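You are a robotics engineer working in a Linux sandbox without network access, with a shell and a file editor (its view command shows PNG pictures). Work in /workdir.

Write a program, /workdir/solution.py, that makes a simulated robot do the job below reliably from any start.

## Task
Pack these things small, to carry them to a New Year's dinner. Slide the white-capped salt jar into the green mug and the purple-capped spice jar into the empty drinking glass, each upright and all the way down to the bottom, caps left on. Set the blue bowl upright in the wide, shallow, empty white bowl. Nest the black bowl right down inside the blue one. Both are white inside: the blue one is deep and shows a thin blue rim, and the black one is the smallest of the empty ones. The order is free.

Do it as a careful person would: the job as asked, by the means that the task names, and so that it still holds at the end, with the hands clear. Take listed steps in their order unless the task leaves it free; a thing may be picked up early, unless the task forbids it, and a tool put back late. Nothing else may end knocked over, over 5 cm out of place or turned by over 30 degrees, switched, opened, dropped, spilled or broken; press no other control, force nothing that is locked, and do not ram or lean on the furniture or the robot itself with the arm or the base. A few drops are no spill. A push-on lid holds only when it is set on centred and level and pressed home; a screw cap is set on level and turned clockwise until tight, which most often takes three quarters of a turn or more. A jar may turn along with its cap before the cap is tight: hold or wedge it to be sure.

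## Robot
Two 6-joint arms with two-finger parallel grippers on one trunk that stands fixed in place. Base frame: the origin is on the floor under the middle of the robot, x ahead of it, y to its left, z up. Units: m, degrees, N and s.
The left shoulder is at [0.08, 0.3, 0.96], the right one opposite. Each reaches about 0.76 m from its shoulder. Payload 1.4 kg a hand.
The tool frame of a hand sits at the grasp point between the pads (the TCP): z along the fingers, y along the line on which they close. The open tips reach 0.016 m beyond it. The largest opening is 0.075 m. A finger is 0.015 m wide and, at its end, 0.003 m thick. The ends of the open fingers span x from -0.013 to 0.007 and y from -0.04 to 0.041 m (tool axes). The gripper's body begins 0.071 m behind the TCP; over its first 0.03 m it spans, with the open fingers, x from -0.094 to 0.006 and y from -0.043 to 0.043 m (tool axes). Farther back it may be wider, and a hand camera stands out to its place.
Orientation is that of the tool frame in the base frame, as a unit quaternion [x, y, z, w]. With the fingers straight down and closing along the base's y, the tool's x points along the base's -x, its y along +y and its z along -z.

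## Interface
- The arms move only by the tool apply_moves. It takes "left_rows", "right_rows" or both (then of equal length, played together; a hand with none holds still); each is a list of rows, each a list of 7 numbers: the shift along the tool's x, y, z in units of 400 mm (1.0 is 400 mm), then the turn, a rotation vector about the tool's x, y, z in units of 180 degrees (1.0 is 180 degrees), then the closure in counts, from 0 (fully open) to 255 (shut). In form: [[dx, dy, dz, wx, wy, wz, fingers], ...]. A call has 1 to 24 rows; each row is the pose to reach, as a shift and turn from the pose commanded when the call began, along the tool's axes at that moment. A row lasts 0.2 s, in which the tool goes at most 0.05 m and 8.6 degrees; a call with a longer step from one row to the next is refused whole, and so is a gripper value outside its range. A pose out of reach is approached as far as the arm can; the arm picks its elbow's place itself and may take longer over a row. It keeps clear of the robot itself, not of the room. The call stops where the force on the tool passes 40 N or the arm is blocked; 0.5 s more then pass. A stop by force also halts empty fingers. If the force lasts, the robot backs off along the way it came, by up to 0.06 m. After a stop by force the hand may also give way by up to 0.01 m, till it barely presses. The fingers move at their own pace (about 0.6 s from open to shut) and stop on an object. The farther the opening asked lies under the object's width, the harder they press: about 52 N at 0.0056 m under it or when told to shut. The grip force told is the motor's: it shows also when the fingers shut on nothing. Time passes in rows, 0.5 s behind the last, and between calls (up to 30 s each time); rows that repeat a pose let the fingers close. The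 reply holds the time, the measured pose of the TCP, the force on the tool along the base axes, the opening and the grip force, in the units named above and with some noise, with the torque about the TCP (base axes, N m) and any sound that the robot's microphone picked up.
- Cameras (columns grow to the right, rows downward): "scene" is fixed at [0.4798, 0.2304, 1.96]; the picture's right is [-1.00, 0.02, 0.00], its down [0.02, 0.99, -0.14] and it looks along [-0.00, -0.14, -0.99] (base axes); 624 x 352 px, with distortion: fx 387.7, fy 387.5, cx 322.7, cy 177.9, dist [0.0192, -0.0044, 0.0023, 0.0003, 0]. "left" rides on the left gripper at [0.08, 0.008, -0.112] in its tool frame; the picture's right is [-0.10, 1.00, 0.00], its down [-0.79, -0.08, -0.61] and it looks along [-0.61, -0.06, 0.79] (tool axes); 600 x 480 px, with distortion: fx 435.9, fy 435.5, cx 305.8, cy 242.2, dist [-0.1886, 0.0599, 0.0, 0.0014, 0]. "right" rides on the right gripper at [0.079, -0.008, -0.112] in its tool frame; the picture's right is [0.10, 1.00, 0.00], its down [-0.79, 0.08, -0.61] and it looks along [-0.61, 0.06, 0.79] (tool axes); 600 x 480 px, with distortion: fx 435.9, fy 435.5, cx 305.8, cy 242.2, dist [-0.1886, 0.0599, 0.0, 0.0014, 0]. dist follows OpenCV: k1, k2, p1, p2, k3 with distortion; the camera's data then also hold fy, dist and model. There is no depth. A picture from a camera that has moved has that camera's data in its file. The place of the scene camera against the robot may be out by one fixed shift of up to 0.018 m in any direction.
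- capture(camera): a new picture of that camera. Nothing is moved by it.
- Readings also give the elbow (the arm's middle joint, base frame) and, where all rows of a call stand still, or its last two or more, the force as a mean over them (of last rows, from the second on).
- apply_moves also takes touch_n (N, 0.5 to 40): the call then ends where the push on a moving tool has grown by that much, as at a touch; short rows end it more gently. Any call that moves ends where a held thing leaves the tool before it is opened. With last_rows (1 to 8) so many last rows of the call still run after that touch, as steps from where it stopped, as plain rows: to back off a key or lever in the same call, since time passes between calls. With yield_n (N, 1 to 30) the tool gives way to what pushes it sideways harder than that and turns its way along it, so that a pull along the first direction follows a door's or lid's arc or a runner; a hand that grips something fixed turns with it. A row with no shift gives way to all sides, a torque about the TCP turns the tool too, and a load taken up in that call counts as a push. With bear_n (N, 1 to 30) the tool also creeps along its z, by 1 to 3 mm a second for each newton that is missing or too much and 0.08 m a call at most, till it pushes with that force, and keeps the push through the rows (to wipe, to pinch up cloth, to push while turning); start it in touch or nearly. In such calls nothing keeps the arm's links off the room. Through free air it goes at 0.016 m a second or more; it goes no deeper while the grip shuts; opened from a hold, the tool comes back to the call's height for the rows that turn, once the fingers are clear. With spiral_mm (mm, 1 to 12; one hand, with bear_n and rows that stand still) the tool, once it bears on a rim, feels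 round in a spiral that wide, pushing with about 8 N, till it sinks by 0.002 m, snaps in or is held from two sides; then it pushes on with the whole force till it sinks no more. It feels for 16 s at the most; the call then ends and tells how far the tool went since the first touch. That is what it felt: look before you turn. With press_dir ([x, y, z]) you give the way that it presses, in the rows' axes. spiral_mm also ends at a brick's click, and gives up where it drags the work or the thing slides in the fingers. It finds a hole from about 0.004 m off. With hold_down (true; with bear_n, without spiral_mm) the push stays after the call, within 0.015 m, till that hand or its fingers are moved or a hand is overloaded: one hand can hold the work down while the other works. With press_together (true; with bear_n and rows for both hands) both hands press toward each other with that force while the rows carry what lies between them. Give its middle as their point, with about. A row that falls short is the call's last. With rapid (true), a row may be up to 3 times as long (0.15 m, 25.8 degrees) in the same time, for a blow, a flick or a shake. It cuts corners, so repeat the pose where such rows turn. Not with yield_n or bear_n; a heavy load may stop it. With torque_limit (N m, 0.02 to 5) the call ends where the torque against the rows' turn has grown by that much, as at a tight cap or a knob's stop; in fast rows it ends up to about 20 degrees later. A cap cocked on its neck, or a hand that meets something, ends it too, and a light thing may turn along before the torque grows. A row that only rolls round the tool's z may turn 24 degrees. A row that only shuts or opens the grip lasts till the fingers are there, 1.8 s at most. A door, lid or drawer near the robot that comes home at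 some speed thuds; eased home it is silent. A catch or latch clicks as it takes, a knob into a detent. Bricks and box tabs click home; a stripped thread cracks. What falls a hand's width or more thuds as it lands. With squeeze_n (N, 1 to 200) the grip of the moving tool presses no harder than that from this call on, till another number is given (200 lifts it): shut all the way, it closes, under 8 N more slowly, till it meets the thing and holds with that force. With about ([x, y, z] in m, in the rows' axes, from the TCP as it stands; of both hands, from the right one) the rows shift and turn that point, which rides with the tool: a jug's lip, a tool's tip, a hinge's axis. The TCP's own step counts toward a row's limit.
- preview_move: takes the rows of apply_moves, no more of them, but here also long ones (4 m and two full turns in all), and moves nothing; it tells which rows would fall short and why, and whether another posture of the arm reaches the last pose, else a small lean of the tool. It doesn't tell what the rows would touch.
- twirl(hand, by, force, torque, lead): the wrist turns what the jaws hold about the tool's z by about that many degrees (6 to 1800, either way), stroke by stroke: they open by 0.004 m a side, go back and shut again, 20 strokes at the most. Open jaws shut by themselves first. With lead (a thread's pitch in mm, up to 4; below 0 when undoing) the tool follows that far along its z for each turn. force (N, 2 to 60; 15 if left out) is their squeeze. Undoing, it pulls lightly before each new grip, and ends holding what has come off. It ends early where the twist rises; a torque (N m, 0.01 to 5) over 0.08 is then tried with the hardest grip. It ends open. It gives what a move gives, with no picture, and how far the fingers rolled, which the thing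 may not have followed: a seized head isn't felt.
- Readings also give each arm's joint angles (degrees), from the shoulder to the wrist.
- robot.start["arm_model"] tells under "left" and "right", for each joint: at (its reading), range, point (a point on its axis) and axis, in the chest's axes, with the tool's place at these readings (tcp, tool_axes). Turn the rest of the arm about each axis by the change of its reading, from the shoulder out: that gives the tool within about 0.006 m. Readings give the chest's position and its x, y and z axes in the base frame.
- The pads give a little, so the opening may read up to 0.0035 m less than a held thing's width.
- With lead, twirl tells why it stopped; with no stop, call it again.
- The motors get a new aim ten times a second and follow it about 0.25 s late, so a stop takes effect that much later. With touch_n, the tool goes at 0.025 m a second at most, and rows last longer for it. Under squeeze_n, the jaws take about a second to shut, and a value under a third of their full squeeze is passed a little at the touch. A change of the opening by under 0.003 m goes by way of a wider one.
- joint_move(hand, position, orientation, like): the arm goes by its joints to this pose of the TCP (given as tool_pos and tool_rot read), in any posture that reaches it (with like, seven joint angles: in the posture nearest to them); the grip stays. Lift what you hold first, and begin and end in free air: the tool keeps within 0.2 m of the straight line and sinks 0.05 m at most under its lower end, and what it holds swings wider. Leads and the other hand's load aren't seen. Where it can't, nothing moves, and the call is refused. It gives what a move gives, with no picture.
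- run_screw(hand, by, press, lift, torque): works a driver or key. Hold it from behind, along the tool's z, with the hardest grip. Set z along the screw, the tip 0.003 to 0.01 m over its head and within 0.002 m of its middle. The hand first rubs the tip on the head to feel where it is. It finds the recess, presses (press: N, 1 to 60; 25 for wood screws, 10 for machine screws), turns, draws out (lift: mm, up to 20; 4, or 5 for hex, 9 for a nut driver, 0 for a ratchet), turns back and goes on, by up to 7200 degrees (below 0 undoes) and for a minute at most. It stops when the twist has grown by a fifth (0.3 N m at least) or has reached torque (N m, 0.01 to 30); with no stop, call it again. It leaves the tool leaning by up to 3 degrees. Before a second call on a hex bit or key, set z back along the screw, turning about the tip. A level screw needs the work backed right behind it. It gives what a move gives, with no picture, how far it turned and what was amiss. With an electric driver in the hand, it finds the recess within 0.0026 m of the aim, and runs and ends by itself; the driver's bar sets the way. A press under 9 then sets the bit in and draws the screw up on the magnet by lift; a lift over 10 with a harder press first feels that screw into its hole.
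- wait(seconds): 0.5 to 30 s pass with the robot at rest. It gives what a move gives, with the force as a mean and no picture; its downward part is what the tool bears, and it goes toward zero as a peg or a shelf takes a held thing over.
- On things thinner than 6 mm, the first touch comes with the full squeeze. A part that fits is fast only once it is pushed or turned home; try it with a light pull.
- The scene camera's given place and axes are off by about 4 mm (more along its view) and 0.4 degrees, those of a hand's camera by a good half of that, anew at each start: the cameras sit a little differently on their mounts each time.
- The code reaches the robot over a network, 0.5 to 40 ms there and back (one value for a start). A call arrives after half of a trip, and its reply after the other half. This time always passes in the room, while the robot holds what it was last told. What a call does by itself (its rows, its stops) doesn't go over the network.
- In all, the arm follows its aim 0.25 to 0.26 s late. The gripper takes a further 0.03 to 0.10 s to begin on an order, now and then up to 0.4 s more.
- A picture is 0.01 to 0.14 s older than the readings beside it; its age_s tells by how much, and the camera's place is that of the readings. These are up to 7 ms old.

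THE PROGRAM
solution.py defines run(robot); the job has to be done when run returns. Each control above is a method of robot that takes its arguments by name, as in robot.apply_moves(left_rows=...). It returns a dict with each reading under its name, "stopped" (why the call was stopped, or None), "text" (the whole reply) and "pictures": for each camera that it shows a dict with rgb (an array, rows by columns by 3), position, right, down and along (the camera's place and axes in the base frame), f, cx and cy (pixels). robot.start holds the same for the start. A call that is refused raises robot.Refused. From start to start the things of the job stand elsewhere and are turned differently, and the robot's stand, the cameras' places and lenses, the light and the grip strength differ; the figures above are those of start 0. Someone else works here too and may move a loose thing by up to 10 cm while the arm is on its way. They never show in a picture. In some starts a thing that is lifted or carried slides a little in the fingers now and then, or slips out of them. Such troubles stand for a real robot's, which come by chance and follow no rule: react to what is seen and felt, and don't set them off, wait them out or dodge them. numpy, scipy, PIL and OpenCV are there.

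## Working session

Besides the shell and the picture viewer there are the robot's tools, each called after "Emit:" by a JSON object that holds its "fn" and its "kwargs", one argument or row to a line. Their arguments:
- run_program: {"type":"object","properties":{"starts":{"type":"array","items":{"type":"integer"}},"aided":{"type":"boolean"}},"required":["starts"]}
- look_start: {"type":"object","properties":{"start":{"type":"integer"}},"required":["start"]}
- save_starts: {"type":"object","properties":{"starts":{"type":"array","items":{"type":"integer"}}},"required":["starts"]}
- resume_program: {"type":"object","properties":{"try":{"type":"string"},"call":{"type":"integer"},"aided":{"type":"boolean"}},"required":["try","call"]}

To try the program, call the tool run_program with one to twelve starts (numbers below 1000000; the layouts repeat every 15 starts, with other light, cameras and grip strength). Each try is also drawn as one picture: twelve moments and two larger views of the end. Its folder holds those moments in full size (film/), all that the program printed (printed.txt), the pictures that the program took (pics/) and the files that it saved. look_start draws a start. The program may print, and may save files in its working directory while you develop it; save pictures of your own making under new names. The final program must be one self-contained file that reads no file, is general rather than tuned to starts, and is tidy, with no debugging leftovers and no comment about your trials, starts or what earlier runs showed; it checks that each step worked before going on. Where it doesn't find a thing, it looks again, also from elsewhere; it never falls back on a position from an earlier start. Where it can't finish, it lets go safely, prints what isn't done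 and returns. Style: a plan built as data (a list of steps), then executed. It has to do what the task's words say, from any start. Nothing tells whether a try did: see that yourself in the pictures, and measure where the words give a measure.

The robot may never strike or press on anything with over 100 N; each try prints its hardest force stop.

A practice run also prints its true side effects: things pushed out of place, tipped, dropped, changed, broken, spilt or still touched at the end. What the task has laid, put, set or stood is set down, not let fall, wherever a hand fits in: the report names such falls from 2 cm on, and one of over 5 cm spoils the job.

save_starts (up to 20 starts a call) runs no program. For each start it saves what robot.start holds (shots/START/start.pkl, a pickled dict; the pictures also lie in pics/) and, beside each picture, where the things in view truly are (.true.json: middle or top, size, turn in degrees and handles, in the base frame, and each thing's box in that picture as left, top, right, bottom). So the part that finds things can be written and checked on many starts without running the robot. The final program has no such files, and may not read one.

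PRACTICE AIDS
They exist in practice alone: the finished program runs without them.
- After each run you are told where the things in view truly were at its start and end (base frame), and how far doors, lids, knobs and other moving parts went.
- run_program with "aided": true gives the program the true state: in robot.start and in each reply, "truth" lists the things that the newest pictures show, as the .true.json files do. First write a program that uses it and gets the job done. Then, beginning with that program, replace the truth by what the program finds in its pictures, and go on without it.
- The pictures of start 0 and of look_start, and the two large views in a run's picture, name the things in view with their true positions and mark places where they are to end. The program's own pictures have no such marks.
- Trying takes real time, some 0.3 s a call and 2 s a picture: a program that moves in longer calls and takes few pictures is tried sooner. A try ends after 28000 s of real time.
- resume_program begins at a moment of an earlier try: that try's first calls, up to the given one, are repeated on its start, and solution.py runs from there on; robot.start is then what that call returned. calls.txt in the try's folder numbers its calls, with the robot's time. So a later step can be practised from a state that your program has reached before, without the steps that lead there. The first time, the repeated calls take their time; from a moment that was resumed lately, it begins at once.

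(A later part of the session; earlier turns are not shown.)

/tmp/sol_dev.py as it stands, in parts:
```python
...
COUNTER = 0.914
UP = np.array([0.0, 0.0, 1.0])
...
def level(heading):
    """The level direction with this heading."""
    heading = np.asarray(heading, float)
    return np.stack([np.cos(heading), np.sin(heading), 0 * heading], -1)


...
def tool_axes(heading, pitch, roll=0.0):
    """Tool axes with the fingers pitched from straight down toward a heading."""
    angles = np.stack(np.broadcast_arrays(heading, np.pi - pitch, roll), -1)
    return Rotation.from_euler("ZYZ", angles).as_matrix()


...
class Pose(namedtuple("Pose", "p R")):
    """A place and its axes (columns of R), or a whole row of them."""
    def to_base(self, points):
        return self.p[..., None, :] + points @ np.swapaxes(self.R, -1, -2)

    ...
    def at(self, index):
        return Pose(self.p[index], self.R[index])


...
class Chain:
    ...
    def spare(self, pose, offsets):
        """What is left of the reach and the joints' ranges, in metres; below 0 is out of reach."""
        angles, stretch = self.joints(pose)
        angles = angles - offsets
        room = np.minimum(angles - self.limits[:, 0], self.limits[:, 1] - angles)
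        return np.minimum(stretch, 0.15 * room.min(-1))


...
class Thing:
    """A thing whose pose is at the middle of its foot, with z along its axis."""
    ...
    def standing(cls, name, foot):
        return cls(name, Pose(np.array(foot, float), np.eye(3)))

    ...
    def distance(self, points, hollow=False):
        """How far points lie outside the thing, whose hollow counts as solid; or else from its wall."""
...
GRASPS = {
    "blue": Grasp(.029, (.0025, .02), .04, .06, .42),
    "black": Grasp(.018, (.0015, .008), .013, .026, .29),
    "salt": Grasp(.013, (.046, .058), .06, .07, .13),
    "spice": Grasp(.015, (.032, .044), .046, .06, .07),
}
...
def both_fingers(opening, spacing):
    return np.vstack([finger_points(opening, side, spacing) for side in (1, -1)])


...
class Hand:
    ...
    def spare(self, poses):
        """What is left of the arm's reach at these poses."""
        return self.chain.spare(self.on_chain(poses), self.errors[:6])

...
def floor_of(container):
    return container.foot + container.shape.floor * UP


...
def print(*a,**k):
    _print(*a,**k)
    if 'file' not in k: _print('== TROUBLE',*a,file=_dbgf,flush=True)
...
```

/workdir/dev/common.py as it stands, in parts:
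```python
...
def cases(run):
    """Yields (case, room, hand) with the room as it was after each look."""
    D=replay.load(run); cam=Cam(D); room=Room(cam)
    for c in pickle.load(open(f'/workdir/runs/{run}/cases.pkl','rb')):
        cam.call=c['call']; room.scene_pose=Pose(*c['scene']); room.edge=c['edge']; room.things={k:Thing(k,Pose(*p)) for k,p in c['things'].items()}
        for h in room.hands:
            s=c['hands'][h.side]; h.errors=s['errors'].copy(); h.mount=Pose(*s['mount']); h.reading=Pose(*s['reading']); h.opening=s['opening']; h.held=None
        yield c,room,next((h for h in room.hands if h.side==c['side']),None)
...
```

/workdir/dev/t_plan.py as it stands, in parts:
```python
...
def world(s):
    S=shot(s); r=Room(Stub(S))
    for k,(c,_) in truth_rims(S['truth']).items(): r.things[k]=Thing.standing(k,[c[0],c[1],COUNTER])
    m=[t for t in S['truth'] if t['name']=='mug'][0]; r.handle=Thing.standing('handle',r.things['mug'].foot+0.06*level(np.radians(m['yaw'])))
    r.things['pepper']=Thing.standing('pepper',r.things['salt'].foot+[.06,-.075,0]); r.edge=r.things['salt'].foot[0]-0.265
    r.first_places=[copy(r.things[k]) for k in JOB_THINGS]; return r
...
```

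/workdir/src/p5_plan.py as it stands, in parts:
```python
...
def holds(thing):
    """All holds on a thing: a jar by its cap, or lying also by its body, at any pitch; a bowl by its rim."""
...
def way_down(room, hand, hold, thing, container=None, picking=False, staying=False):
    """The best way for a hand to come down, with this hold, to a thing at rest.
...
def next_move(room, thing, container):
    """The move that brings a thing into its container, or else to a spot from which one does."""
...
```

Emit:
{"fn": "run_program", "kwargs": {
  "starts": [206,207,208,209,210,211,212,213]
}}

```text
start 206: the program ran to its end; ended at 449 s after 339 calls; force stops 0; side effects: none; picture: runs/044_start206/film.png
truly, at the start (base frame, m): coarse salt jar middle [0.665, -0.09, 0.954], turned -90.0 degrees; mug middle [0.749, 0.073, 0.961], turned -11.0 degrees; garlic powder jar middle [0.708, 0.196, 0.957], turned 11.0 degrees; tumbler middle [0.642, 0.41, 0.96], turned -70.0 degrees; noodle bowl middle [0.523, -0.084, 0.956], turned -95.0 degrees; pasta bowl middle [0.488, 0.196, 0.936], turned 87.0 degrees; cereal bowl middle [0.479, 0.479, 0.948], turned -67.0 degrees; teaspoon middle [0.545, -0.541, 0.921], turned -90.0 degrees; top drawer middle [0.628, -0.149, 0.784], slid to 0.0 (shut 0.0, open 0.475); pan cupboard door middle [0.429, 0.341, 0.513], turned to 0.0 degrees (shut 0.0, open 108.0); rear left burner knob middle [0.719, -0.393, 0.925], turned to 0.0 degrees (shut 0.0, open 150.0); coarse salt cap middle [0.665, -0.09, 0.989], turned -90.0 degrees; second drawer middle [0.628, -0.149, 0.639], slid to 0.0 (shut 0.0, open 0.475); black pepper jar middle [0.725, -0.165, 0.957], turned -70.0 degrees
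truly, at the end (base frame, m): coarse salt jar middle [0.733, 0.072, 0.961], turned -51.0 degrees; mug middle [0.749, 0.072, 0.961], turned -9.0 degrees; garlic powder jar middle [0.64, 0.411, 0.969], turned 78.0 degrees; tumbler middle [0.642, 0.41, 0.96], turned -70.0 degrees; noodle bowl middle [0.493, 0.19, 0.963], turned -88.0 degrees; pasta bowl middle [0.488, 0.196, 0.936], turned 87.0 degrees; cereal bowl middle [0.493, 0.189, 0.971], turned -107.0 degrees; teaspoon middle [0.545, -0.541, 0.921], turned -90.0 degrees; rice glass middle [0.54, -0.65, 0.96], turned -90.0 degrees; garlic powder cap middle [0.64, 0.411, 1.007], turned 78.0 degrees
truly, parts that move: top drawer slides from 0 (shut) to 475 (open) mm: 0 at the start, 0 to 0 on the way, 0 at the end; pan cupboard door turns from 0 (shut) to 108 (open) degrees: 0 at the start, 0 to 0 on the way, 0 at the end; rear left burner knob turns from 0 (shut) to 150 (open) degrees: 0 at the start, 0 to 0 on the way, 0 at the end; second drawer slides from 0 (shut) to 475 (open) mm: 0 at the start, 0 to 0 on the way, 0 at the end; oven mode dial turns from 0 (shut) to 270 (open) degrees: 0 at the start, 0 to 0 on the way, 0 at the end; pepper mill crank turns from 0 (shut) to 360 (open) degrees: 0 at the start, 0 to 0 on the way, 0 at the end; kitchen scale tare button slides from 0 (shut) to 2 (open) mm: -0 at the start, -0 to -0 on the way, -0 at the end; front left burner knob turns from 0 (shut) to 150 (open) degrees: 0 at the start, 0 to 0 on the way, 0 at the end
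the drinking glass isn't at its place
the drinking glass isn't at its place
the drinking glass isn't at its place

start 207: the program ran to its end; ended at 504 s after 354 calls; force stops 0; side effects: none; picture: runs/044_start207/film.png
truly, at the start (base frame, m): coarse salt jar middle [0.665, -0.29, 0.954], turned -90.0 degrees; mug middle [0.734, -0.062, 0.961], turned -144.0 degrees; garlic powder jar middle [0.688, 0.072, 0.957], turned 67.0 degrees; tumbler middle [0.632, 0.199, 0.96], turned 101.0 degrees; noodle bowl middle [0.499, -0.318, 0.956], turned 12.0 degrees; pasta bowl middle [0.505, -0.065, 0.936], turned 8.0 degrees; cereal bowl middle [0.478, 0.209, 0.948], turned -88.0 degrees; top drawer middle [0.628, -0.349, 0.784], slid to 0.0 (shut 0.0, open 0.475); coarse salt cap middle [0.665, -0.29, 0.989], turned -90.0 degrees; second drawer middle [0.628, -0.349, 0.639], slid to 0.0 (shut 0.0, open 0.475); pan cupboard door middle [0.429, 0.141, 0.513], turned to 0.0 degrees (shut 0.0, open 108.0); black pepper jar middle [0.725, -0.365, 0.957], turned -70.0 degrees; black pepper cap middle [0.725, -0.365, 0.995], turned -70.0 degrees
truly, at the end (base frame, m): coarse salt jar middle [0.754, -0.049, 0.961], turned -58.0 degrees; mug middle [0.734, -0.061, 0.961], turned -146.0 degrees; garlic powder jar middle [0.644, 0.198, 0.969], turned 25.0 degrees; tumbler middle [0.632, 0.199, 0.96], turned 101.0 degrees; noodle bowl middle [0.502, -0.063, 0.963], turned 46.0 degrees; pasta bowl middle [0.505, -0.065, 0.936], turned 8.0 degrees; cereal bowl middle [0.503, -0.063, 0.972], turned -132.0 degrees
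truly, parts that move: top drawer slides from 0 (shut) to 475 (open) mm: 0 at the start, 0 to 0 on the way, 0 at the end; second drawer slides from 0 (shut) to 475 (open) mm: 0 at the start, 0 to 0 on the way, 0 at the end; pan cupboard door turns from 0 (shut) to 108 (open) degrees: 0 at the start, 0 to 0 on the way, 0 at the end; rear left burner knob turns from 0 (shut) to 150 (open) degrees: 0 at the start, 0 to 0 on the way, 0 at the end; pepper mill crank turns from 0 (shut) to 360 (open) degrees: 0 at the start, 0 to 0 on the way, 0 at the end; kitchen scale tare button slides from 0 (shut) to 2 (open) mm: -0 at the start, -0 to -0 on the way, -0 at the end; oven mode dial turns from 0 (shut) to 270 (open) degrees: 0 at the start, 0 to 0 on the way, 0 at the end; front left burner knob turns from 0 (shut) to 150 (open) degrees: 0 at the start, 0 to 0 on the way, 0 at the end
the fingers haven't taken the black bowl well

start 208: the program ran to its end; ended at 391 s after 279 calls; force stops 0; side effects: none; picture: runs/044_start208/film.png
truly, at the start (base frame, m): coarse salt jar middle [0.665, -0.19, 0.954], turned -90.0 degrees; mug middle [0.746, -0.08, 0.961], turned 79.0 degrees; garlic powder jar middle [0.704, 0.123, 0.957], turned 81.0 degrees; tumbler middle [0.647, 0.286, 0.96], turned 163.0 degrees; noodle bowl middle [0.487, -0.228, 0.956], turned 82.0 degrees; pasta bowl middle [0.53, 0.06, 0.936], turned -90.0 degrees; cereal bowl middle [0.491, 0.342, 0.948], turned 105.0 degrees; oven mode dial middle [0.367, -0.63, 0.812], turned to 0.0 degrees (shut 0.0, open 270.0); top drawer middle [0.628, -0.249, 0.784], slid to 0.0 (shut 0.0, open 0.475); coarse salt cap middle [0.665, -0.19, 0.989], turned -90.0 degrees; pan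 cupboard door middle [0.429, 0.241, 0.513], turned to 0.0 degrees (shut 0.0, open 108.0); second drawer middle [0.628, -0.249, 0.639], slid to 0.0 (shut 0.0, open 0.475); black pepper jar middle [0.725, -0.265, 0.957], turned -70.0 degrees; black pepper cap middle [0.725, -0.265, 0.995], turned -70.0 degrees
truly, at the end (base frame, m): coarse salt jar middle [0.665, -0.19, 0.954], turned -90.0 degrees; mug middle [0.801, -0.005, 0.961], turned 75.0 degrees; garlic powder jar middle [0.647, 0.291, 0.969], turned 146.0 degrees; tumbler middle [0.646, 0.287, 0.96], turned 162.0 degrees; noodle bowl middle [0.523, 0.101, 0.963], turned 137.0 degrees; pasta bowl middle [0.523, 0.101, 0.936], turned -86.0 degrees; cereal bowl middle [0.524, 0.099, 0.973], turned 83.0 degrees; oven mode dial middle [0.367, -0.63, 0.812], turned to 0.0 degrees (shut 0.0, open 270.0)
truly, parts that move: oven mode dial turns from 0 (shut) to 270 (open) degrees: 0 at the start, 0 to 0 on the way, 0 at the end; top drawer slides from 0 (shut) to 475 (open) mm: 0 at the start, 0 to 0 on the way, 0 at the end; pan cupboard door turns from 0 (shut) to 108 (open) degrees: 0 at the start, 0 to 0 on the way, 0 at the end; second drawer slides from 0 (shut) to 475 (open) mm: 0 at the start, 0 to 0 on the way, 0 at the end; rear left burner knob turns from 0 (shut) to 150 (open) degrees: 0 at the start, 0 to 0 on the way, 0 at the end; pepper mill crank turns from 0 (shut) to 360 (open) degrees: 0 at the start, 0 to 0 on the way, 0 at the end; kitchen scale tare button slides from 0 (shut) to 2 (open) mm: -0 at the start, -0 to -0 on the way, -0 at the end; front left burner knob turns from 0 (shut) to 150 (open) degrees: 0 at the start, 0 to 0 on the way, 0 at the end
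the blue bowl has swung down in the fingers
the green mug has moved
Not done: the salt jar isn't seen in the green mug.

start 209: the program ran to its end; ended at 464 s after 326 calls; force stops 0; side effects: none; picture: runs/044_start209/film.png
truly, at the start (base frame, m): coarse salt jar middle [0.715, -0.24, 0.954], turned -90.0 degrees; mug middle [0.779, -0.088, 0.961], turned 159.0 degrees; garlic powder jar middle [0.758, 0.042, 0.957], turned 146.0 degrees; tumbler middle [0.685, 0.19, 0.96], turned -153.0 degrees; noodle bowl middle [0.541, -0.241, 0.956], turned 76.0 degrees; pasta bowl middle [0.58, 0.01, 0.936], turned -90.0 degrees; cereal bowl middle [0.536, 0.362, 0.948], turned -73.0 degrees; top drawer middle [0.678, -0.299, 0.784], slid to 0.0 (shut 0.0, open 0.475); oven mode dial middle [0.417, -0.68, 0.812], turned to 0.0 degrees (shut 0.0, open 270.0); pan cupboard door middle [0.479, 0.191, 0.513], turned to 0.0 degrees (shut 0.0, open 108.0); coarse salt cap middle [0.715, -0.24, 0.989], turned -90.0 degrees; second drawer middle [0.678, -0.299, 0.639], slid to 0.0 (shut 0.0, open 0.475)
truly, at the end (base frame, m): coarse salt jar middle [0.802, -0.093, 0.961], turned -79.0 degrees; mug middle [0.78, -0.088, 0.961], turned 159.0 degrees; garlic powder jar middle [0.684, 0.197, 0.969], turned 178.0 degrees; tumbler middle [0.685, 0.191, 0.96], turned -155.0 degrees; noodle bowl middle [0.578, 0.011, 0.963], turned 108.0 degrees; pasta bowl middle [0.58, 0.01, 0.936], turned -90.0 degrees; cereal bowl middle [0.577, 0.01, 0.973], turned -107.0 degrees
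truly, parts that move: top drawer slides from 0 (shut) to 475 (open) mm: 0 at the start, 0 to 0 on the way, 0 at the end; oven mode dial turns from 0 (shut) to 270 (open) degrees: 0 at the start, 0 to 0 on the way, 0 at the end; pan cupboard door turns from 0 (shut) to 108 (open) degrees: 0 at the start, 0 to 0 on the way, 0 at the end; second drawer slides from 0 (shut) to 475 (open) mm: 0 at the start, 0 to 0 on the way, 0 at the end; pepper mill crank turns from 0 (shut) to 360 (open) degrees: 0 at the start, 0 to 0 on the way, 0 at the end; rear left burner knob turns from 0 (shut) to 150 (open) degrees: 0 at the start, 0 to 0 on the way, 0 at the end; kitchen scale tare button slides from 0 (shut) to 2 (open) mm: -0 at the start, -0 to -0 on the way, -0 at the end; front left burner knob turns from 0 (shut) to 150 (open) degrees: 0 at the start, 0 to 0 on the way, 0 at the end
the blue bowl has moved

start 210: the program ran to its end; ended at 760 s after 484 calls; force stops 0; side effects: none; picture: runs/044_start210/film.png
truly, at the start (base frame, m): coarse salt jar middle [0.665, -0.14, 0.954], turned -90.0 degrees; mug middle [0.7, 0.095, 0.961], turned -161.0 degrees; garlic powder jar middle [0.665, 0.231, 0.957], turned -162.0 degrees; tumbler middle [0.645, 0.337, 0.96], turned -78.0 degrees; noodle bowl middle [0.505, -0.168, 0.956], turned -72.0 degrees; pasta bowl middle [0.489, 0.086, 0.936], turned -180.0 degrees; cereal bowl middle [0.487, 0.357, 0.948], turned -95.0 degrees; oven mode dial middle [0.367, -0.58, 0.812], turned to 0.0 degrees (shut 0.0, open 270.0); top drawer middle [0.628, -0.199, 0.784], slid to 0.0 (shut 0.0, open 0.475); garlic powder cap middle [0.665, 0.231, 0.995], turned -162.0 degrees; pan cupboard door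 middle [0.429, 0.291, 0.513], turned to 0.0 degrees (shut 0.0, open 108.0); teaspoon middle [0.545, -0.591, 0.921], turned -90.0 degrees; coarse salt cap middle [0.665, -0.14, 0.989], turned -90.0 degrees; second drawer middle [0.628, -0.199, 0.639], slid to 0.0 (shut 0.0, open 0.475); black pepper jar middle [0.725, -0.215, 0.957], turned -70.0 degrees; rear left burner knob middle [0.719, -0.443, 0.925], turned to 0.0 degrees (shut 0.0, open 150.0)
truly, at the end (base frame, m): mug middle [0.7, 0.095, 0.961], turned -161.0 degrees; garlic powder jar middle [0.646, 0.337, 0.969], turned -152.0 degrees; tumbler middle [0.645, 0.337, 0.96], turned -78.0 degrees; noodle bowl middle [0.483, 0.122, 0.963], turned 15.0 degrees; pasta bowl middle [0.48, 0.122, 0.936], turned 179.0 degrees; cereal bowl middle [0.484, 0.121, 0.972], turned -124.0 degrees; oven mode dial middle [0.367, -0.58, 0.812], turned to 0.0 degrees (shut 0.0, open 270.0); teaspoon middle [0.545, -0.591, 0.921], turned -90.0 degrees
truly, parts that move: oven mode dial turns from 0 (shut) to 270 (open) degrees: 0 at the start, 0 to 0 on the way, 0 at the end; top drawer slides from 0 (shut) to 475 (open) mm: 0 at the start, 0 to 0 on the way, 0 at the end; pan cupboard door turns from 0 (shut) to 108 (open) degrees: 0 at the start, 0 to 0 on the way, 0 at the end; second drawer slides from 0 (shut) to 475 (open) mm: 0 at the start, 0 to 0 on the way, 0 at the end; rear left burner knob turns from 0 (shut) to 150 (open) degrees: 0 at the start, 0 to 0 on the way, 0 at the end; pepper mill crank turns from 0 (shut) to 360 (open) degrees: 0 at the start, 0 to 0 on the way, 0 at the end; kitchen scale tare button slides from 0 (shut) to 2 (open) mm: -0 at the start, -0 to -0 on the way, -0 at the end; front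 left burner knob turns from 0 (shut) to 150 (open) degrees: 0 at the start, 0 to 0 on the way, 0 at the end
left arm: the spice jar has slipped out
the blue bowl has swung down in the fingers
right arm: the blue bowl has slipped out
the salt jar isn't at its place
the salt jar isn't at its place
the salt jar isn't at its place
the salt jar isn't at its place

start 211: the program ran to its end; ended at 400 s after 290 calls; force stops 0; side effects: none; picture: runs/044_start211/film.png
truly, at the start (base frame, m): coarse salt jar middle [0.665, -0.09, 0.954], turned -90.0 degrees; mug middle [0.733, 0.039, 0.961], turned 47.0 degrees; garlic powder jar middle [0.703, 0.242, 0.957], turned 118.0 degrees; tumbler middle [0.659, 0.507, 0.96], turned -89.0 degrees; noodle bowl middle [0.495, -0.076, 0.956], turned -84.0 degrees; pasta bowl middle [0.507, 0.168, 0.936], turned 85.0 degrees; cereal bowl middle [0.5, 0.472, 0.948], turned -140.0 degrees; teaspoon middle [0.545, -0.541, 0.921], turned -90.0 degrees; top drawer middle [0.628, -0.149, 0.784], slid to 0.0 (shut 0.0, open 0.475); pan cupboard door middle [0.429, 0.341, 0.513], turned to 0.0 degrees (shut 0.0, open 108.0); garlic powder cap middle [0.703, 0.242, 0.995], turned 118.0 degrees; rear left burner knob middle [0.719, -0.393, 0.925], turned to 0.0 degrees (shut 0.0, open 150.0); coarse salt cap middle [0.665, -0.09, 0.989], turned -90.0 degrees; second drawer middle [0.628, -0.149, 0.639], slid to 0.0 (shut 0.0, open 0.475); black pepper jar middle [0.725, -0.165, 0.957], turned -70.0 degrees
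truly, at the end (base frame, m): mug middle [0.733, 0.038, 0.961], turned 49.0 degrees; garlic powder jar middle [0.66, 0.512, 0.969], turned -151.0 degrees; tumbler middle [0.659, 0.507, 0.96], turned -90.0 degrees; noodle bowl middle [0.5, 0.172, 0.963], turned -58.0 degrees; pasta bowl middle [0.507, 0.168, 0.936], turned 85.0 degrees; cereal bowl middle [0.501, 0.172, 0.971], turned -178.0 degrees; oven mode dial middle [0.367, -0.53, 0.812], turned to 0.0 degrees (shut 0.0, open 270.0); teaspoon middle [0.545, -0.541, 0.921], turned -90.0 degrees; rice glass middle [0.54, -0.65, 0.96], turned -90.0 degrees
truly, parts that move: top drawer slides from 0 (shut) to 475 (open) mm: 0 at the start, 0 to 0 on the way, 0 at the end; pan cupboard door turns from 0 (shut) to 108 (open) degrees: 0 at the start, 0 to 0 on the way, 0 at the end; rear left burner knob turns from 0 (shut) to 150 (open) degrees: 0 at the start, 0 to 0 on the way, 0 at the end; second drawer slides from 0 (shut) to 475 (open) mm: 0 at the start, 0 to 0 on the way, 0 at the end; oven mode dial turns from 0 (shut) to 270 (open) degrees: 0 at the start, 0 to 0 on the way, 0 at the end; pepper mill crank turns from 0 (shut) to 360 (open) degrees: 0 at the start, 0 to 0 on the way, 0 at the end; kitchen scale tare button slides from 0 (shut) to 2 (open) mm: -0 at the start, -0 to -0 on the way, -0 at the end; front left burner knob turns from 0 (shut) to 150 (open) degrees: 0 at the start, 0 to 0 on the way, 0 at the end

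start 212: the program ran to its end; ended at 450 s after 325 calls; force stops 0; side effects: none; picture: runs/044_start212/film.png
truly, at the start (base frame, m): coarse salt jar middle [0.665, -0.29, 0.954], turned -90.0 degrees; mug middle [0.714, -0.156, 0.961], turned -159.0 degrees; garlic powder jar middle [0.704, 0.131, 0.957], turned -4.0 degrees; tumbler middle [0.635, 0.268, 0.96], turned -2.0 degrees; noodle bowl middle [0.52, -0.37, 0.956], turned 89.0 degrees; pasta bowl middle [0.497, -0.101, 0.936], turned -84.0 degrees; cereal bowl middle [0.469, 0.215, 0.948], turned 168.0 degrees; top drawer middle [0.628, -0.349, 0.784], slid to 0.0 (shut 0.0, open 0.475); coarse salt cap middle [0.665, -0.29, 0.989], turned -90.0 degrees; second drawer middle [0.628, -0.349, 0.639], slid to 0.0 (shut 0.0, open 0.475); pan cupboard door middle [0.429, 0.141, 0.513], turned to 0.0 degrees (shut 0.0, open 108.0); black pepper jar middle [0.725, -0.365, 0.957], turned -70.0 degrees; black pepper cap middle [0.725, -0.365, 0.995], turned -70.0 degrees; garlic powder cap middle [0.704, 0.131, 0.995], turned -4.0 degrees
truly, at the end (base frame, m): coarse salt jar middle [0.739, -0.145, 0.961], turned -62.0 degrees; mug middle [0.717, -0.154, 0.961], turned -160.0 degrees; garlic powder jar middle [0.637, 0.269, 0.969], turned -32.0 degrees; tumbler middle [0.635, 0.268, 0.96], turned -2.0 degrees; noodle bowl middle [0.495, -0.1, 0.963], turned 121.0 degrees; pasta bowl middle [0.497, -0.101, 0.936], turned -84.0 degrees; cereal bowl middle [0.496, -0.1, 0.973], turned 136.0 degrees
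truly, parts that move: top drawer slides from 0 (shut) to 475 (open) mm: 0 at the start, 0 to 0 on the way, 0 at the end; second drawer slides from 0 (shut) to 475 (open) mm: 0 at the start, 0 to 0 on the way, 0 at the end; pan cupboard door turns from 0 (shut) to 108 (open) degrees: 0 at the start, 0 to 0 on the way, 0 at the end; rear left burner knob turns from 0 (shut) to 150 (open) degrees: 0 at the start, 0 to 0 on the way, 0 at the end; pepper mill crank turns from 0 (shut) to 360 (open) degrees: 0 at the start, 0 to 0 on the way, 0 at the end; kitchen scale tare button slides from 0 (shut) to 2 (open) mm: -0 at the start, -0 to -0 on the way, -0 at the end; oven mode dial turns from 0 (shut) to 270 (open) degrees: 0 at the start, 0 to 0 on the way, 0 at the end; front left burner knob turns from 0 (shut) to 150 (open) degrees: 0 at the start, 0 to 0 on the way, 0 at the end
left arm: the spice jar has slipped out
left arm: the spice jar has slipped out

start 213: the program ran to its end; ended at 416 s after 305 calls; force stops 0; side effects: none; picture: runs/044_start213/film.png
truly, at the start (base frame, m): coarse salt jar middle [0.665, -0.19, 0.954], turned -90.0 degrees; mug middle [0.73, -0.005, 0.961], turned -76.0 degrees; garlic powder jar middle [0.679, 0.193, 0.957], turned -59.0 degrees; tumbler middle [0.641, 0.331, 0.96], turned -35.0 degrees; noodle bowl middle [0.473, -0.288, 0.956], turned 177.0 degrees; pasta bowl middle [0.506, 0.062, 0.936], turned 99.0 degrees; cereal bowl middle [0.493, 0.305, 0.948], turned -178.0 degrees; top drawer middle [0.628, -0.249, 0.784], slid to 0.0 (shut 0.0, open 0.475); teaspoon middle [0.545, -0.641, 0.921], turned -90.0 degrees; pan cupboard door middle [0.429, 0.241, 0.513], turned to 0.0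 degrees (shut 0.0, open 108.0); garlic powder cap middle [0.679, 0.193, 0.995], turned -59.0 degrees; coarse salt cap middle [0.665, -0.19, 0.989], turned -90.0 degrees; second drawer middle [0.628, -0.249, 0.639], slid to 0.0 (shut 0.0, open 0.475); rear left burner knob middle [0.719, -0.493, 0.925], turned to 0.0 degrees (shut 0.0, open 150.0)
truly, at the end (base frame, m): coarse salt jar middle [0.733, 0.01, 0.961], turned -70.0 degrees; mug middle [0.733, -0.007, 0.961], turned -76.0 degrees; garlic powder jar middle [0.642, 0.338, 0.969], turned -97.0 degrees; tumbler middle [0.641, 0.331, 0.96], turned -35.0 degrees; noodle bowl middle [0.504, 0.062, 0.963], turned -144.0 degrees; pasta bowl middle [0.506, 0.062, 0.936], turned 99.0 degrees; cereal bowl middle [0.505, 0.062, 0.971], turned 156.0 degrees; oven mode dial middle [0.367, -0.63, 0.812], turned to 0.0 degrees (shut 0.0, open 270.0)
truly, parts that move: top drawer slides from 0 (shut) to 475 (open) mm: 0 at the start, 0 to 0 on the way, 0 at the end; pan cupboard door turns from 0 (shut) to 108 (open) degrees: 0 at the start, 0 to 0 on the way, 0 at the end; second drawer slides from 0 (shut) to 475 (open) mm: 0 at the start, 0 to 0 on the way, 0 at the end; rear left burner knob turns from 0 (shut) to 150 (open) degrees: 0 at the start, 0 to 0 on the way, 0 at the end; oven mode dial turns from 0 (shut) to 270 (open) degrees: 0 at the start, 0 to 0 on the way, 0 at the end; pepper mill crank turns from 0 (shut) to 360 (open) degrees: 0 at the start, 0 to 0 on the way, 0 at the end; kitchen scale tare button slides from 0 (shut) to 2 (open) mm: -0 at the start, -0 to -0 on the way, -0 at the end; front left burner knob turns from 0 (shut) to 150 (open) degrees: 0 at the start, 0 to 0 on the way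, 0 at the end
```

```bash
cd /workdir; ls runs/039_start198 | grep -v jpg; cat runs/*/printed.txt | sed -E 's/(left|right) arm: //' | sort | uniq -c | sort -rn | head -24 | cut -c1-130; ls runs | wc -l
```

```text
calls.txt
cases.pkl
debug.txt
film
film.png
log.pkl
pics
printed.txt
solution.py
     20 the salt jar has slipped out
     13 the blue bowl isn't at its place
     12 the spice jar has slipped out
     12 the salt jar has moved
     12 the black bowl has slipped out
     11 the salt jar isn't at its place
     11 stopped in row 3 (right hand): the arm was blocked; the commanded pose is now the measured one
     11 salt jar: the salt jar isn't seen at its place
     10 the black bowl isn't at its place
      9 the fingers haven't taken the black bowl well
      9 the blue bowl has slipped out
      7 the blue bowl has moved
      7 Not done: the spice jar isn't seen in the drinking glass.
      5 the blue bowl has swung down in the fingers
      5 stopped in row 4 (right hand): the arm was blocked; the commanded pose is now the measured one
      5 left_gripper_force: 0.1
      4 the white bowl has moved
      4 the blue bowl has slid in the fingers
      4 test topple spice
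      4 test topple salt
      4 salt the salt jar has moved
      4 right joints allow a turn about the tool's z of: [70.0, -160.0]
      4 left_tool_rot: [-0.342, 0.848, 0.156, 0.373]
      4 left_tool_pos: [0.2277, 0.4676, 1.1678]
149
```

View /workdir/runs/044_start210/film.png

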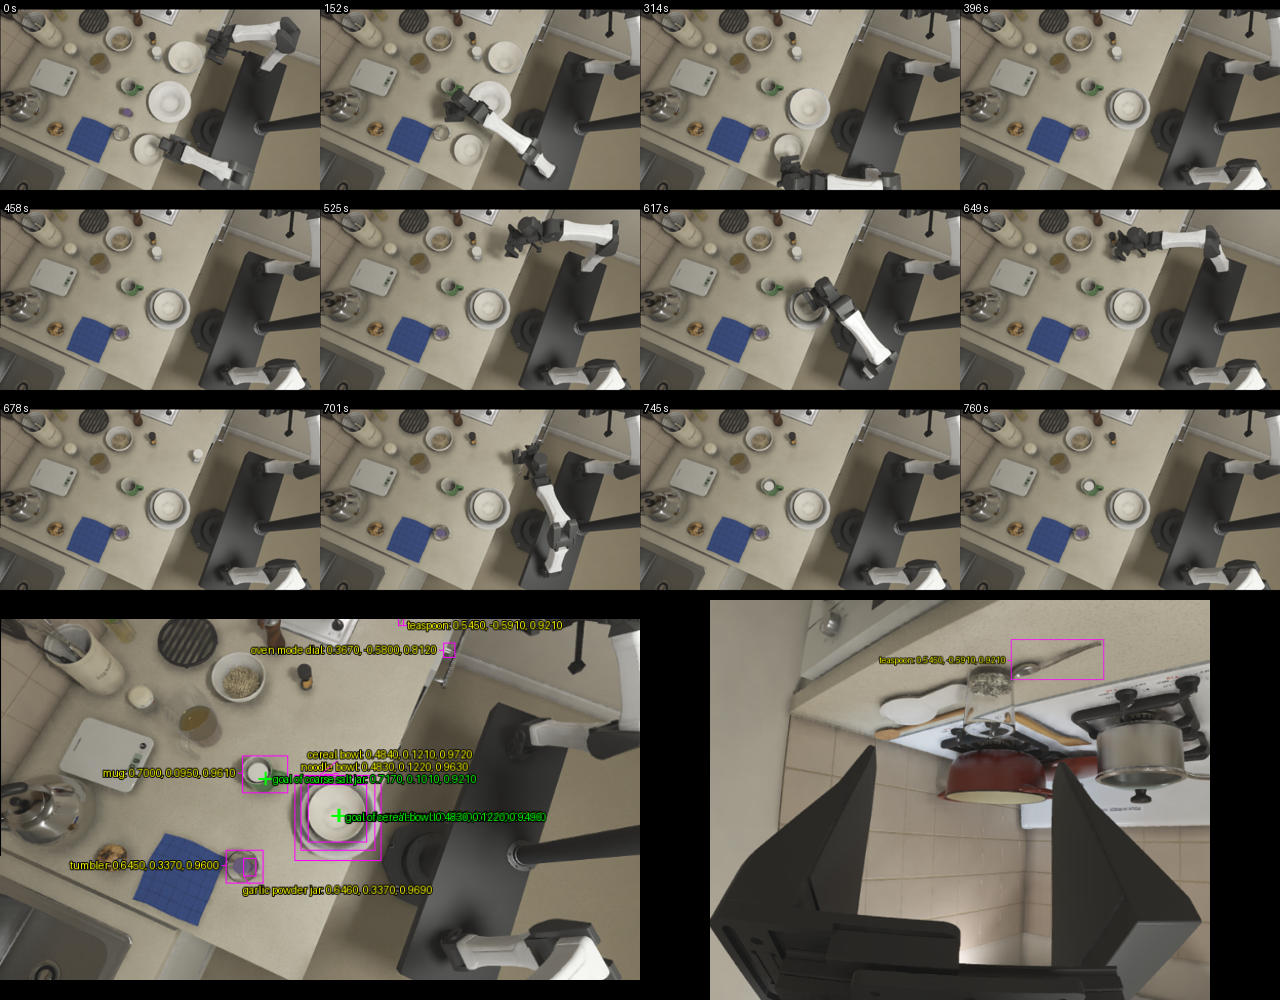

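```bash
cd /workdir/dev; cat t_plan.py; cat > t_far.py <<'E'
from common import *
for c,room,hand in cases('043_start19'):
    break
room.unseen=set(); room.handle=None
h=room.hands[1]; print('base',h.chain.base,h.chain.offset,h.chain.upper,h.chain.fore,h.chain.link,h.chain.crossing)
for h in room.hands: h.errors[:]=0
for d in np.arange(.74,.80,.005):
    p=h.chain.base*[1,1,0]+d*level(np.radians(21))+COUNTER*UP
    room.things['mug'].pose=Pose(p,np.eye(3)); salt=room.things['salt']; rest=Thing.standing('salt',floor_of(room.things['mug']))
    H=holds(salt); ms=[way_down(room,h,H.at(i),rest,room.things['mug']).merit for i in range(len(H.p))]
    print(round(d,3),p.round(3),round(max(ms)*1e3,1),36+3*int(np.argmax(ms)))
for pitch in (60,70,80,85,90,95):
  for z in (1.0,1.02,1.05,1.1):
    ds=np.arange(.6,.85,.001); P=Pose(h.chain.base*[1,1,0]+ds[:,None]*level(0.)+z*UP,np.array([tool_axes(0.,np.radians(pitch))]*len(ds)))
    print(f'p{pitch} z{z} {ds[h.spare(P)>0].max():.3f}',end='  ')
  print()
E
python3 t_far.py
```

```text
exec(open('/workdir/dev/common.py').read())
def world(s):
    S=shot(s); r=Room(Stub(S))
    for k,(c,_) in truth_rims(S['truth']).items(): r.things[k]=Thing.standing(k,[c[0],c[1],COUNTER])
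    m=[t for t in S['truth'] if t['name']=='mug'][0]; r.handle=Thing.standing('handle',r.things['mug'].foot+0.06*level(np.radians(m['yaw'])))
    r.things['pepper']=Thing.standing('pepper',r.things['salt'].foot+[.06,-.075,0]); r.edge=r.things['salt'].foot[0]-0.265
    r.first_places=[copy(r.things[k]) for k in JOB_THINGS]; return r
def pitch(h): return np.degrees(np.arccos(-h.R[2,2]))
if __name__=='__main__':
  for s in map(int,sys.argv[1:]):
    r=world(s); o=''; t0=time.time()
    for a,b in(('spice','glass'),('blue','white'),('black','blue'),('salt','mug')):
        for leg in range(2):
            t=r.things[a]; m=next_move(r,t,r.things[b]); o+=f" | {a} {m.hand.side[0]} {m.merit*1e3:.0f}"+(f" p{pitch(m.hold):.0f} h{hang(t,m.hold,m.container)*1e3:.0f}" if t.is_jar else '')+('' if m.container else f' via{m.rest.foot[:2]}')
            r.things[a]=m.rest
            if m.container: break
    print(s,o,f'{time.time()-t0:.0f}s',flush=True)
base [ 0.06 -0.3   0.96] 0.020000249998437525 0.2640213059584396 0.25225092665835736 0.0739873170369315 [-0.04 -0.   -0.17]
0.74 [ 0.75 -0.04  0.91] 12.4 84
0.745 [ 0.76 -0.03  0.91] 12.4 84
0.75 [ 0.76 -0.03  0.91] 9.2 84
0.755 [ 0.77 -0.03  0.91] 8.0 81
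0.76 [ 0.77 -0.03  0.91] 8.0 84
0.765 [ 0.77 -0.03  0.91] 5.4 84
0.77 [ 0.78 -0.02  0.91] 3.7 87
0.775 [ 0.78 -0.02  0.91] -0.2 90
0.78 [ 0.79 -0.02  0.91] -0.7 90
0.785 [ 0.79 -0.02  0.91] -1.6 90
0.79 [ 0.8  -0.02  0.91] -6.6 90
0.795 [ 0.8  -0.01  0.91] -11.5 90
0.8 [ 0.81 -0.01  0.91] -16.4 90
p60 z1.0 0.682  p60 z1.02 0.674  p60 z1.05 0.658  p60 z1.1 0.627  
p70 z1.0 0.720  p70 z1.02 0.713  p70 z1.05 0.700  p70 z1.1 0.674  
p80 z1.0 0.749  p80 z1.02 0.744  p80 z1.05 0.734  p80 z1.1 0.713  
p85 z1.0 0.761  p85 z1.02 0.756  p85 z1.05 0.748  p85 z1.1 0.729  
p90 z1.0 0.769  p90 z1.02 0.766  p90 z1.05 0.758  p90 z1.1 0.742  
p95 z1.0 0.775  p95 z1.02 0.772  p95 z1.05 0.767  p95 z1.1 0.753  
```

```bash
cd /workdir/dev; cat > t_deep.py <<'E'
from t_plan import *
for s in range(15):
    o=''
    for depth,rel in ((.029,.04),(.034,.04),(.038,.04)):
        GRASPS['blue']=GRASPS['blue']._replace(depth=depth,release=rel)
        r=world(s); t=r.things['blue']; w=r.things['white']; m=next_move(r,t,w)
        way=way_down(r,m.hand,m.hold,m.rest,m.container).poses.at(3)
        g=[w.distance(way.to_base(both_fingers(op,0.005)),hollow=True).min()*1e3 for op in (0.011,rel)]
        o+=f' | {m.hand.side[0]} {m.merit*1e3:.0f} {"" if m.container else "via"} slant {np.degrees(np.arcsin(abs(m.hold.R[1,2]))):.0f} gap {g[0]:.0f},{g[1]:.0f}'
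    print(s,o,flush=True)
E
python3 t_deep.py; grep -h -A12 "MOVE blue" ../runs/0[234]*/debug.txt >/dev/null; for f in ../runs/0[234]*/debug.txt; do awk '/^MOVE/{b=($2=="blue")} b&&/squeeze_n/{w=$0; n=1} b&&n&&/^LOOK.*grip/{match(w,/ w[0-9.]+/); ww=substr(w,RSTART,RLENGTH); match($0,/grip [^s]*score [0-9.]+/); print ww, substr($0,RSTART,RLENGTH); n=0}' $f; done | sort | awk 'NR%2' | head -40
```

```text
0  | r 25  slant 0 gap 29,19 | r 25  slant 0 gap 25,15 | r 25  slant 0 gap 22,12
1  | l 25  slant 0 gap 29,19 | l 25  slant 0 gap 25,15 | l 25  slant 0 gap 22,12
2  | r 25  slant 0 gap 29,19 | r 25  slant 0 gap 25,15 | r 25  slant 0 gap 22,12
3  | r 25  slant 0 gap 29,19 | r 25  slant 0 gap 25,15 | r 25  slant 0 gap 22,12
4  | r 25  slant 0 gap 29,19 | r 25  slant 0 gap 25,15 | r 25  slant 0 gap 22,12
5  | l 25  slant 0 gap 29,19 | l 25  slant 0 gap 25,15 | l 25  slant 0 gap 22,12
6  | l 25  slant 45 gap 29,19 | l 25  slant 45 gap 25,15 | l 25  slant 45 gap 22,13
7  | l 25  slant 0 gap 29,19 | l 25  slant 0 gap 25,15 | l 25  slant 0 gap 22,12
8  | r 25  slant 0 gap 29,19 | r 25  slant 0 gap 25,15 | r 25  slant 0 gap 22,12
9  | r 25  slant 0 gap 29,19 | r 25  slant 0 gap 25,15 | r 25  slant 0 gap 22,12
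10  | r 25  slant 0 gap 29,19 | r 25  slant 0 gap 25,15 | r 25  slant 0 gap 22,12
11  | l 25  slant 0 gap 29,19 | l 25  slant 0 gap 25,15 | l 25  slant 0 gap 22,12
12  | r 25  slant 0 gap 29,19 | r 25  slant 0 gap 25,15 | r 25  slant 0 gap 22,12
13  | r 25  slant 0 gap 29,19 | r 25  slant 0 gap 25,15 | r 25  slant 0 gap 22,12
14  | r 25  slant 0 gap 29,19 | r 25  slant 0 gap 25,15 | r 25  slant 0 gap 22,12
 w10.5 grip [ 1.1 10.7  1. ] [-6.7  2.  -1.2] score 0.58
 w10.8 grip [  2.4 -14.5   1.8] [8.2 3.2 1.9] score 0.71
 w10.8 grip [  2.4 -14.5   1.8] [8.2 3.2 1.9] score 0.71
 w10.8 grip [ 2.1 14.9  2.5] [-8.3  1.7 -1. ] score 0.62
 w10.8 grip [ 3.8 -7.2 -0.2] [ 3.  -1.3 -4.1] score 0.67
 w11.0 grip [  2.1 -13.9   1.5] [8.1 2.6 1.6] score 0.62
 w11.0 grip [0.6 5.4 0.1] [-3.7  1.4 -0.8] score 0.61
 w11.1 grip [ -0.4 -13.6   2.5] [8.  2.4 1.4] score 0.57
 w11.2 grip [ 1.7 -1.6 -0.3] [ 1.6  0.7 -1. ] score 0.57
 w11.3 grip [ 0.7 -8.5 -0.4] [4.1 3.2 2. ] score 0.63
 w11.4 grip [  2.6 -13.4   2.5] [8.  2.9 1.7] score 0.62
 w11.4 grip [-1.6 -3.9  0.3] [2.8 1.  0.6] score 0.62
 w11.5 grip [ -0.4 -15.9   3.5] [8.3 0.8 0.4] score 0.58
 w11.5 grip [ 3.1 -9.8  0.3] [ 3.9 -1.6 -5.3] score 0.60
 w11.7 grip [  1.2 -14.6   7.6] [8.4 1.6 1. ] score 0.56
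 w11.8 grip [  0.7 -10.5   2.3] [7.  2.2 1.4] score 0.61
 w11.8 grip [ 0.9 -3.9  0.2] [ 3.6  0.4 -1.2] score 0.65
 w11.9 grip [  1.5 -12.8   2.8] [7.9 2.2 1.3] score 0.55
 w11.9 grip [ 0.3 -2.4  0.2] [2.8 1.5 0.9] score 0.63
 w11.9 grip [ 2.3  7.8 -0.6] [-3.1 -0.7  3.7] score 0.63
 w11.9 grip [-3.1 -5.1  2.6] [ 3.9 -0.2 -0.1] score 0.62
 w12.0 grip [ -1.3 -14.5   3.6] [7.6 1.6 1. ] score 0.58
 w12.0 grip [ 0.3  5.  -0.3] [-2.4 -1.1  1.7] score 0.64
 w12.0 grip [-2.1 -6.   0.3] [ 3.3 -0.9 -1.9] score 0.53
 w12.1 grip [ -2.  -10.2   2. ] [6.1 2.2 1.3] score 0.55
 w12.1 grip [-1.2 -5.8  2.1] [4.  0.6 0.4] score 0.50
 w12.2 grip [  0.1 -10.    0.5] [7.1 1.6 1. ] score 0.63
 w12.2 grip [ -1.3 -12.7   2.5] [7.1 2.3 1.4] score 0.60
 w12.2 grip [ -2.3 -12.4   3.5] [7.7 1.4 0.9] score 0.60
 w12.2 grip [-0.6 -5.5 -0.5] [ 2.  -1.4 -3.1] score 0.77
 w12.2 grip [-1.8 -3.2 -0.8] [ 1.8 -1.1 -2.8] score 0.59
 w12.4 grip [ 2.7 -8.   0.2] [ 2.9 -0.  -2.9] score 0.65
 w12.4 grip [-0.4 -5.4 -0.3] [ 2.1 -1.6 -3.5] score 0.64
 w13.0 grip [ -3.6 -13.4   2.6] [7.4 1.9 1.2] score 0.66
```

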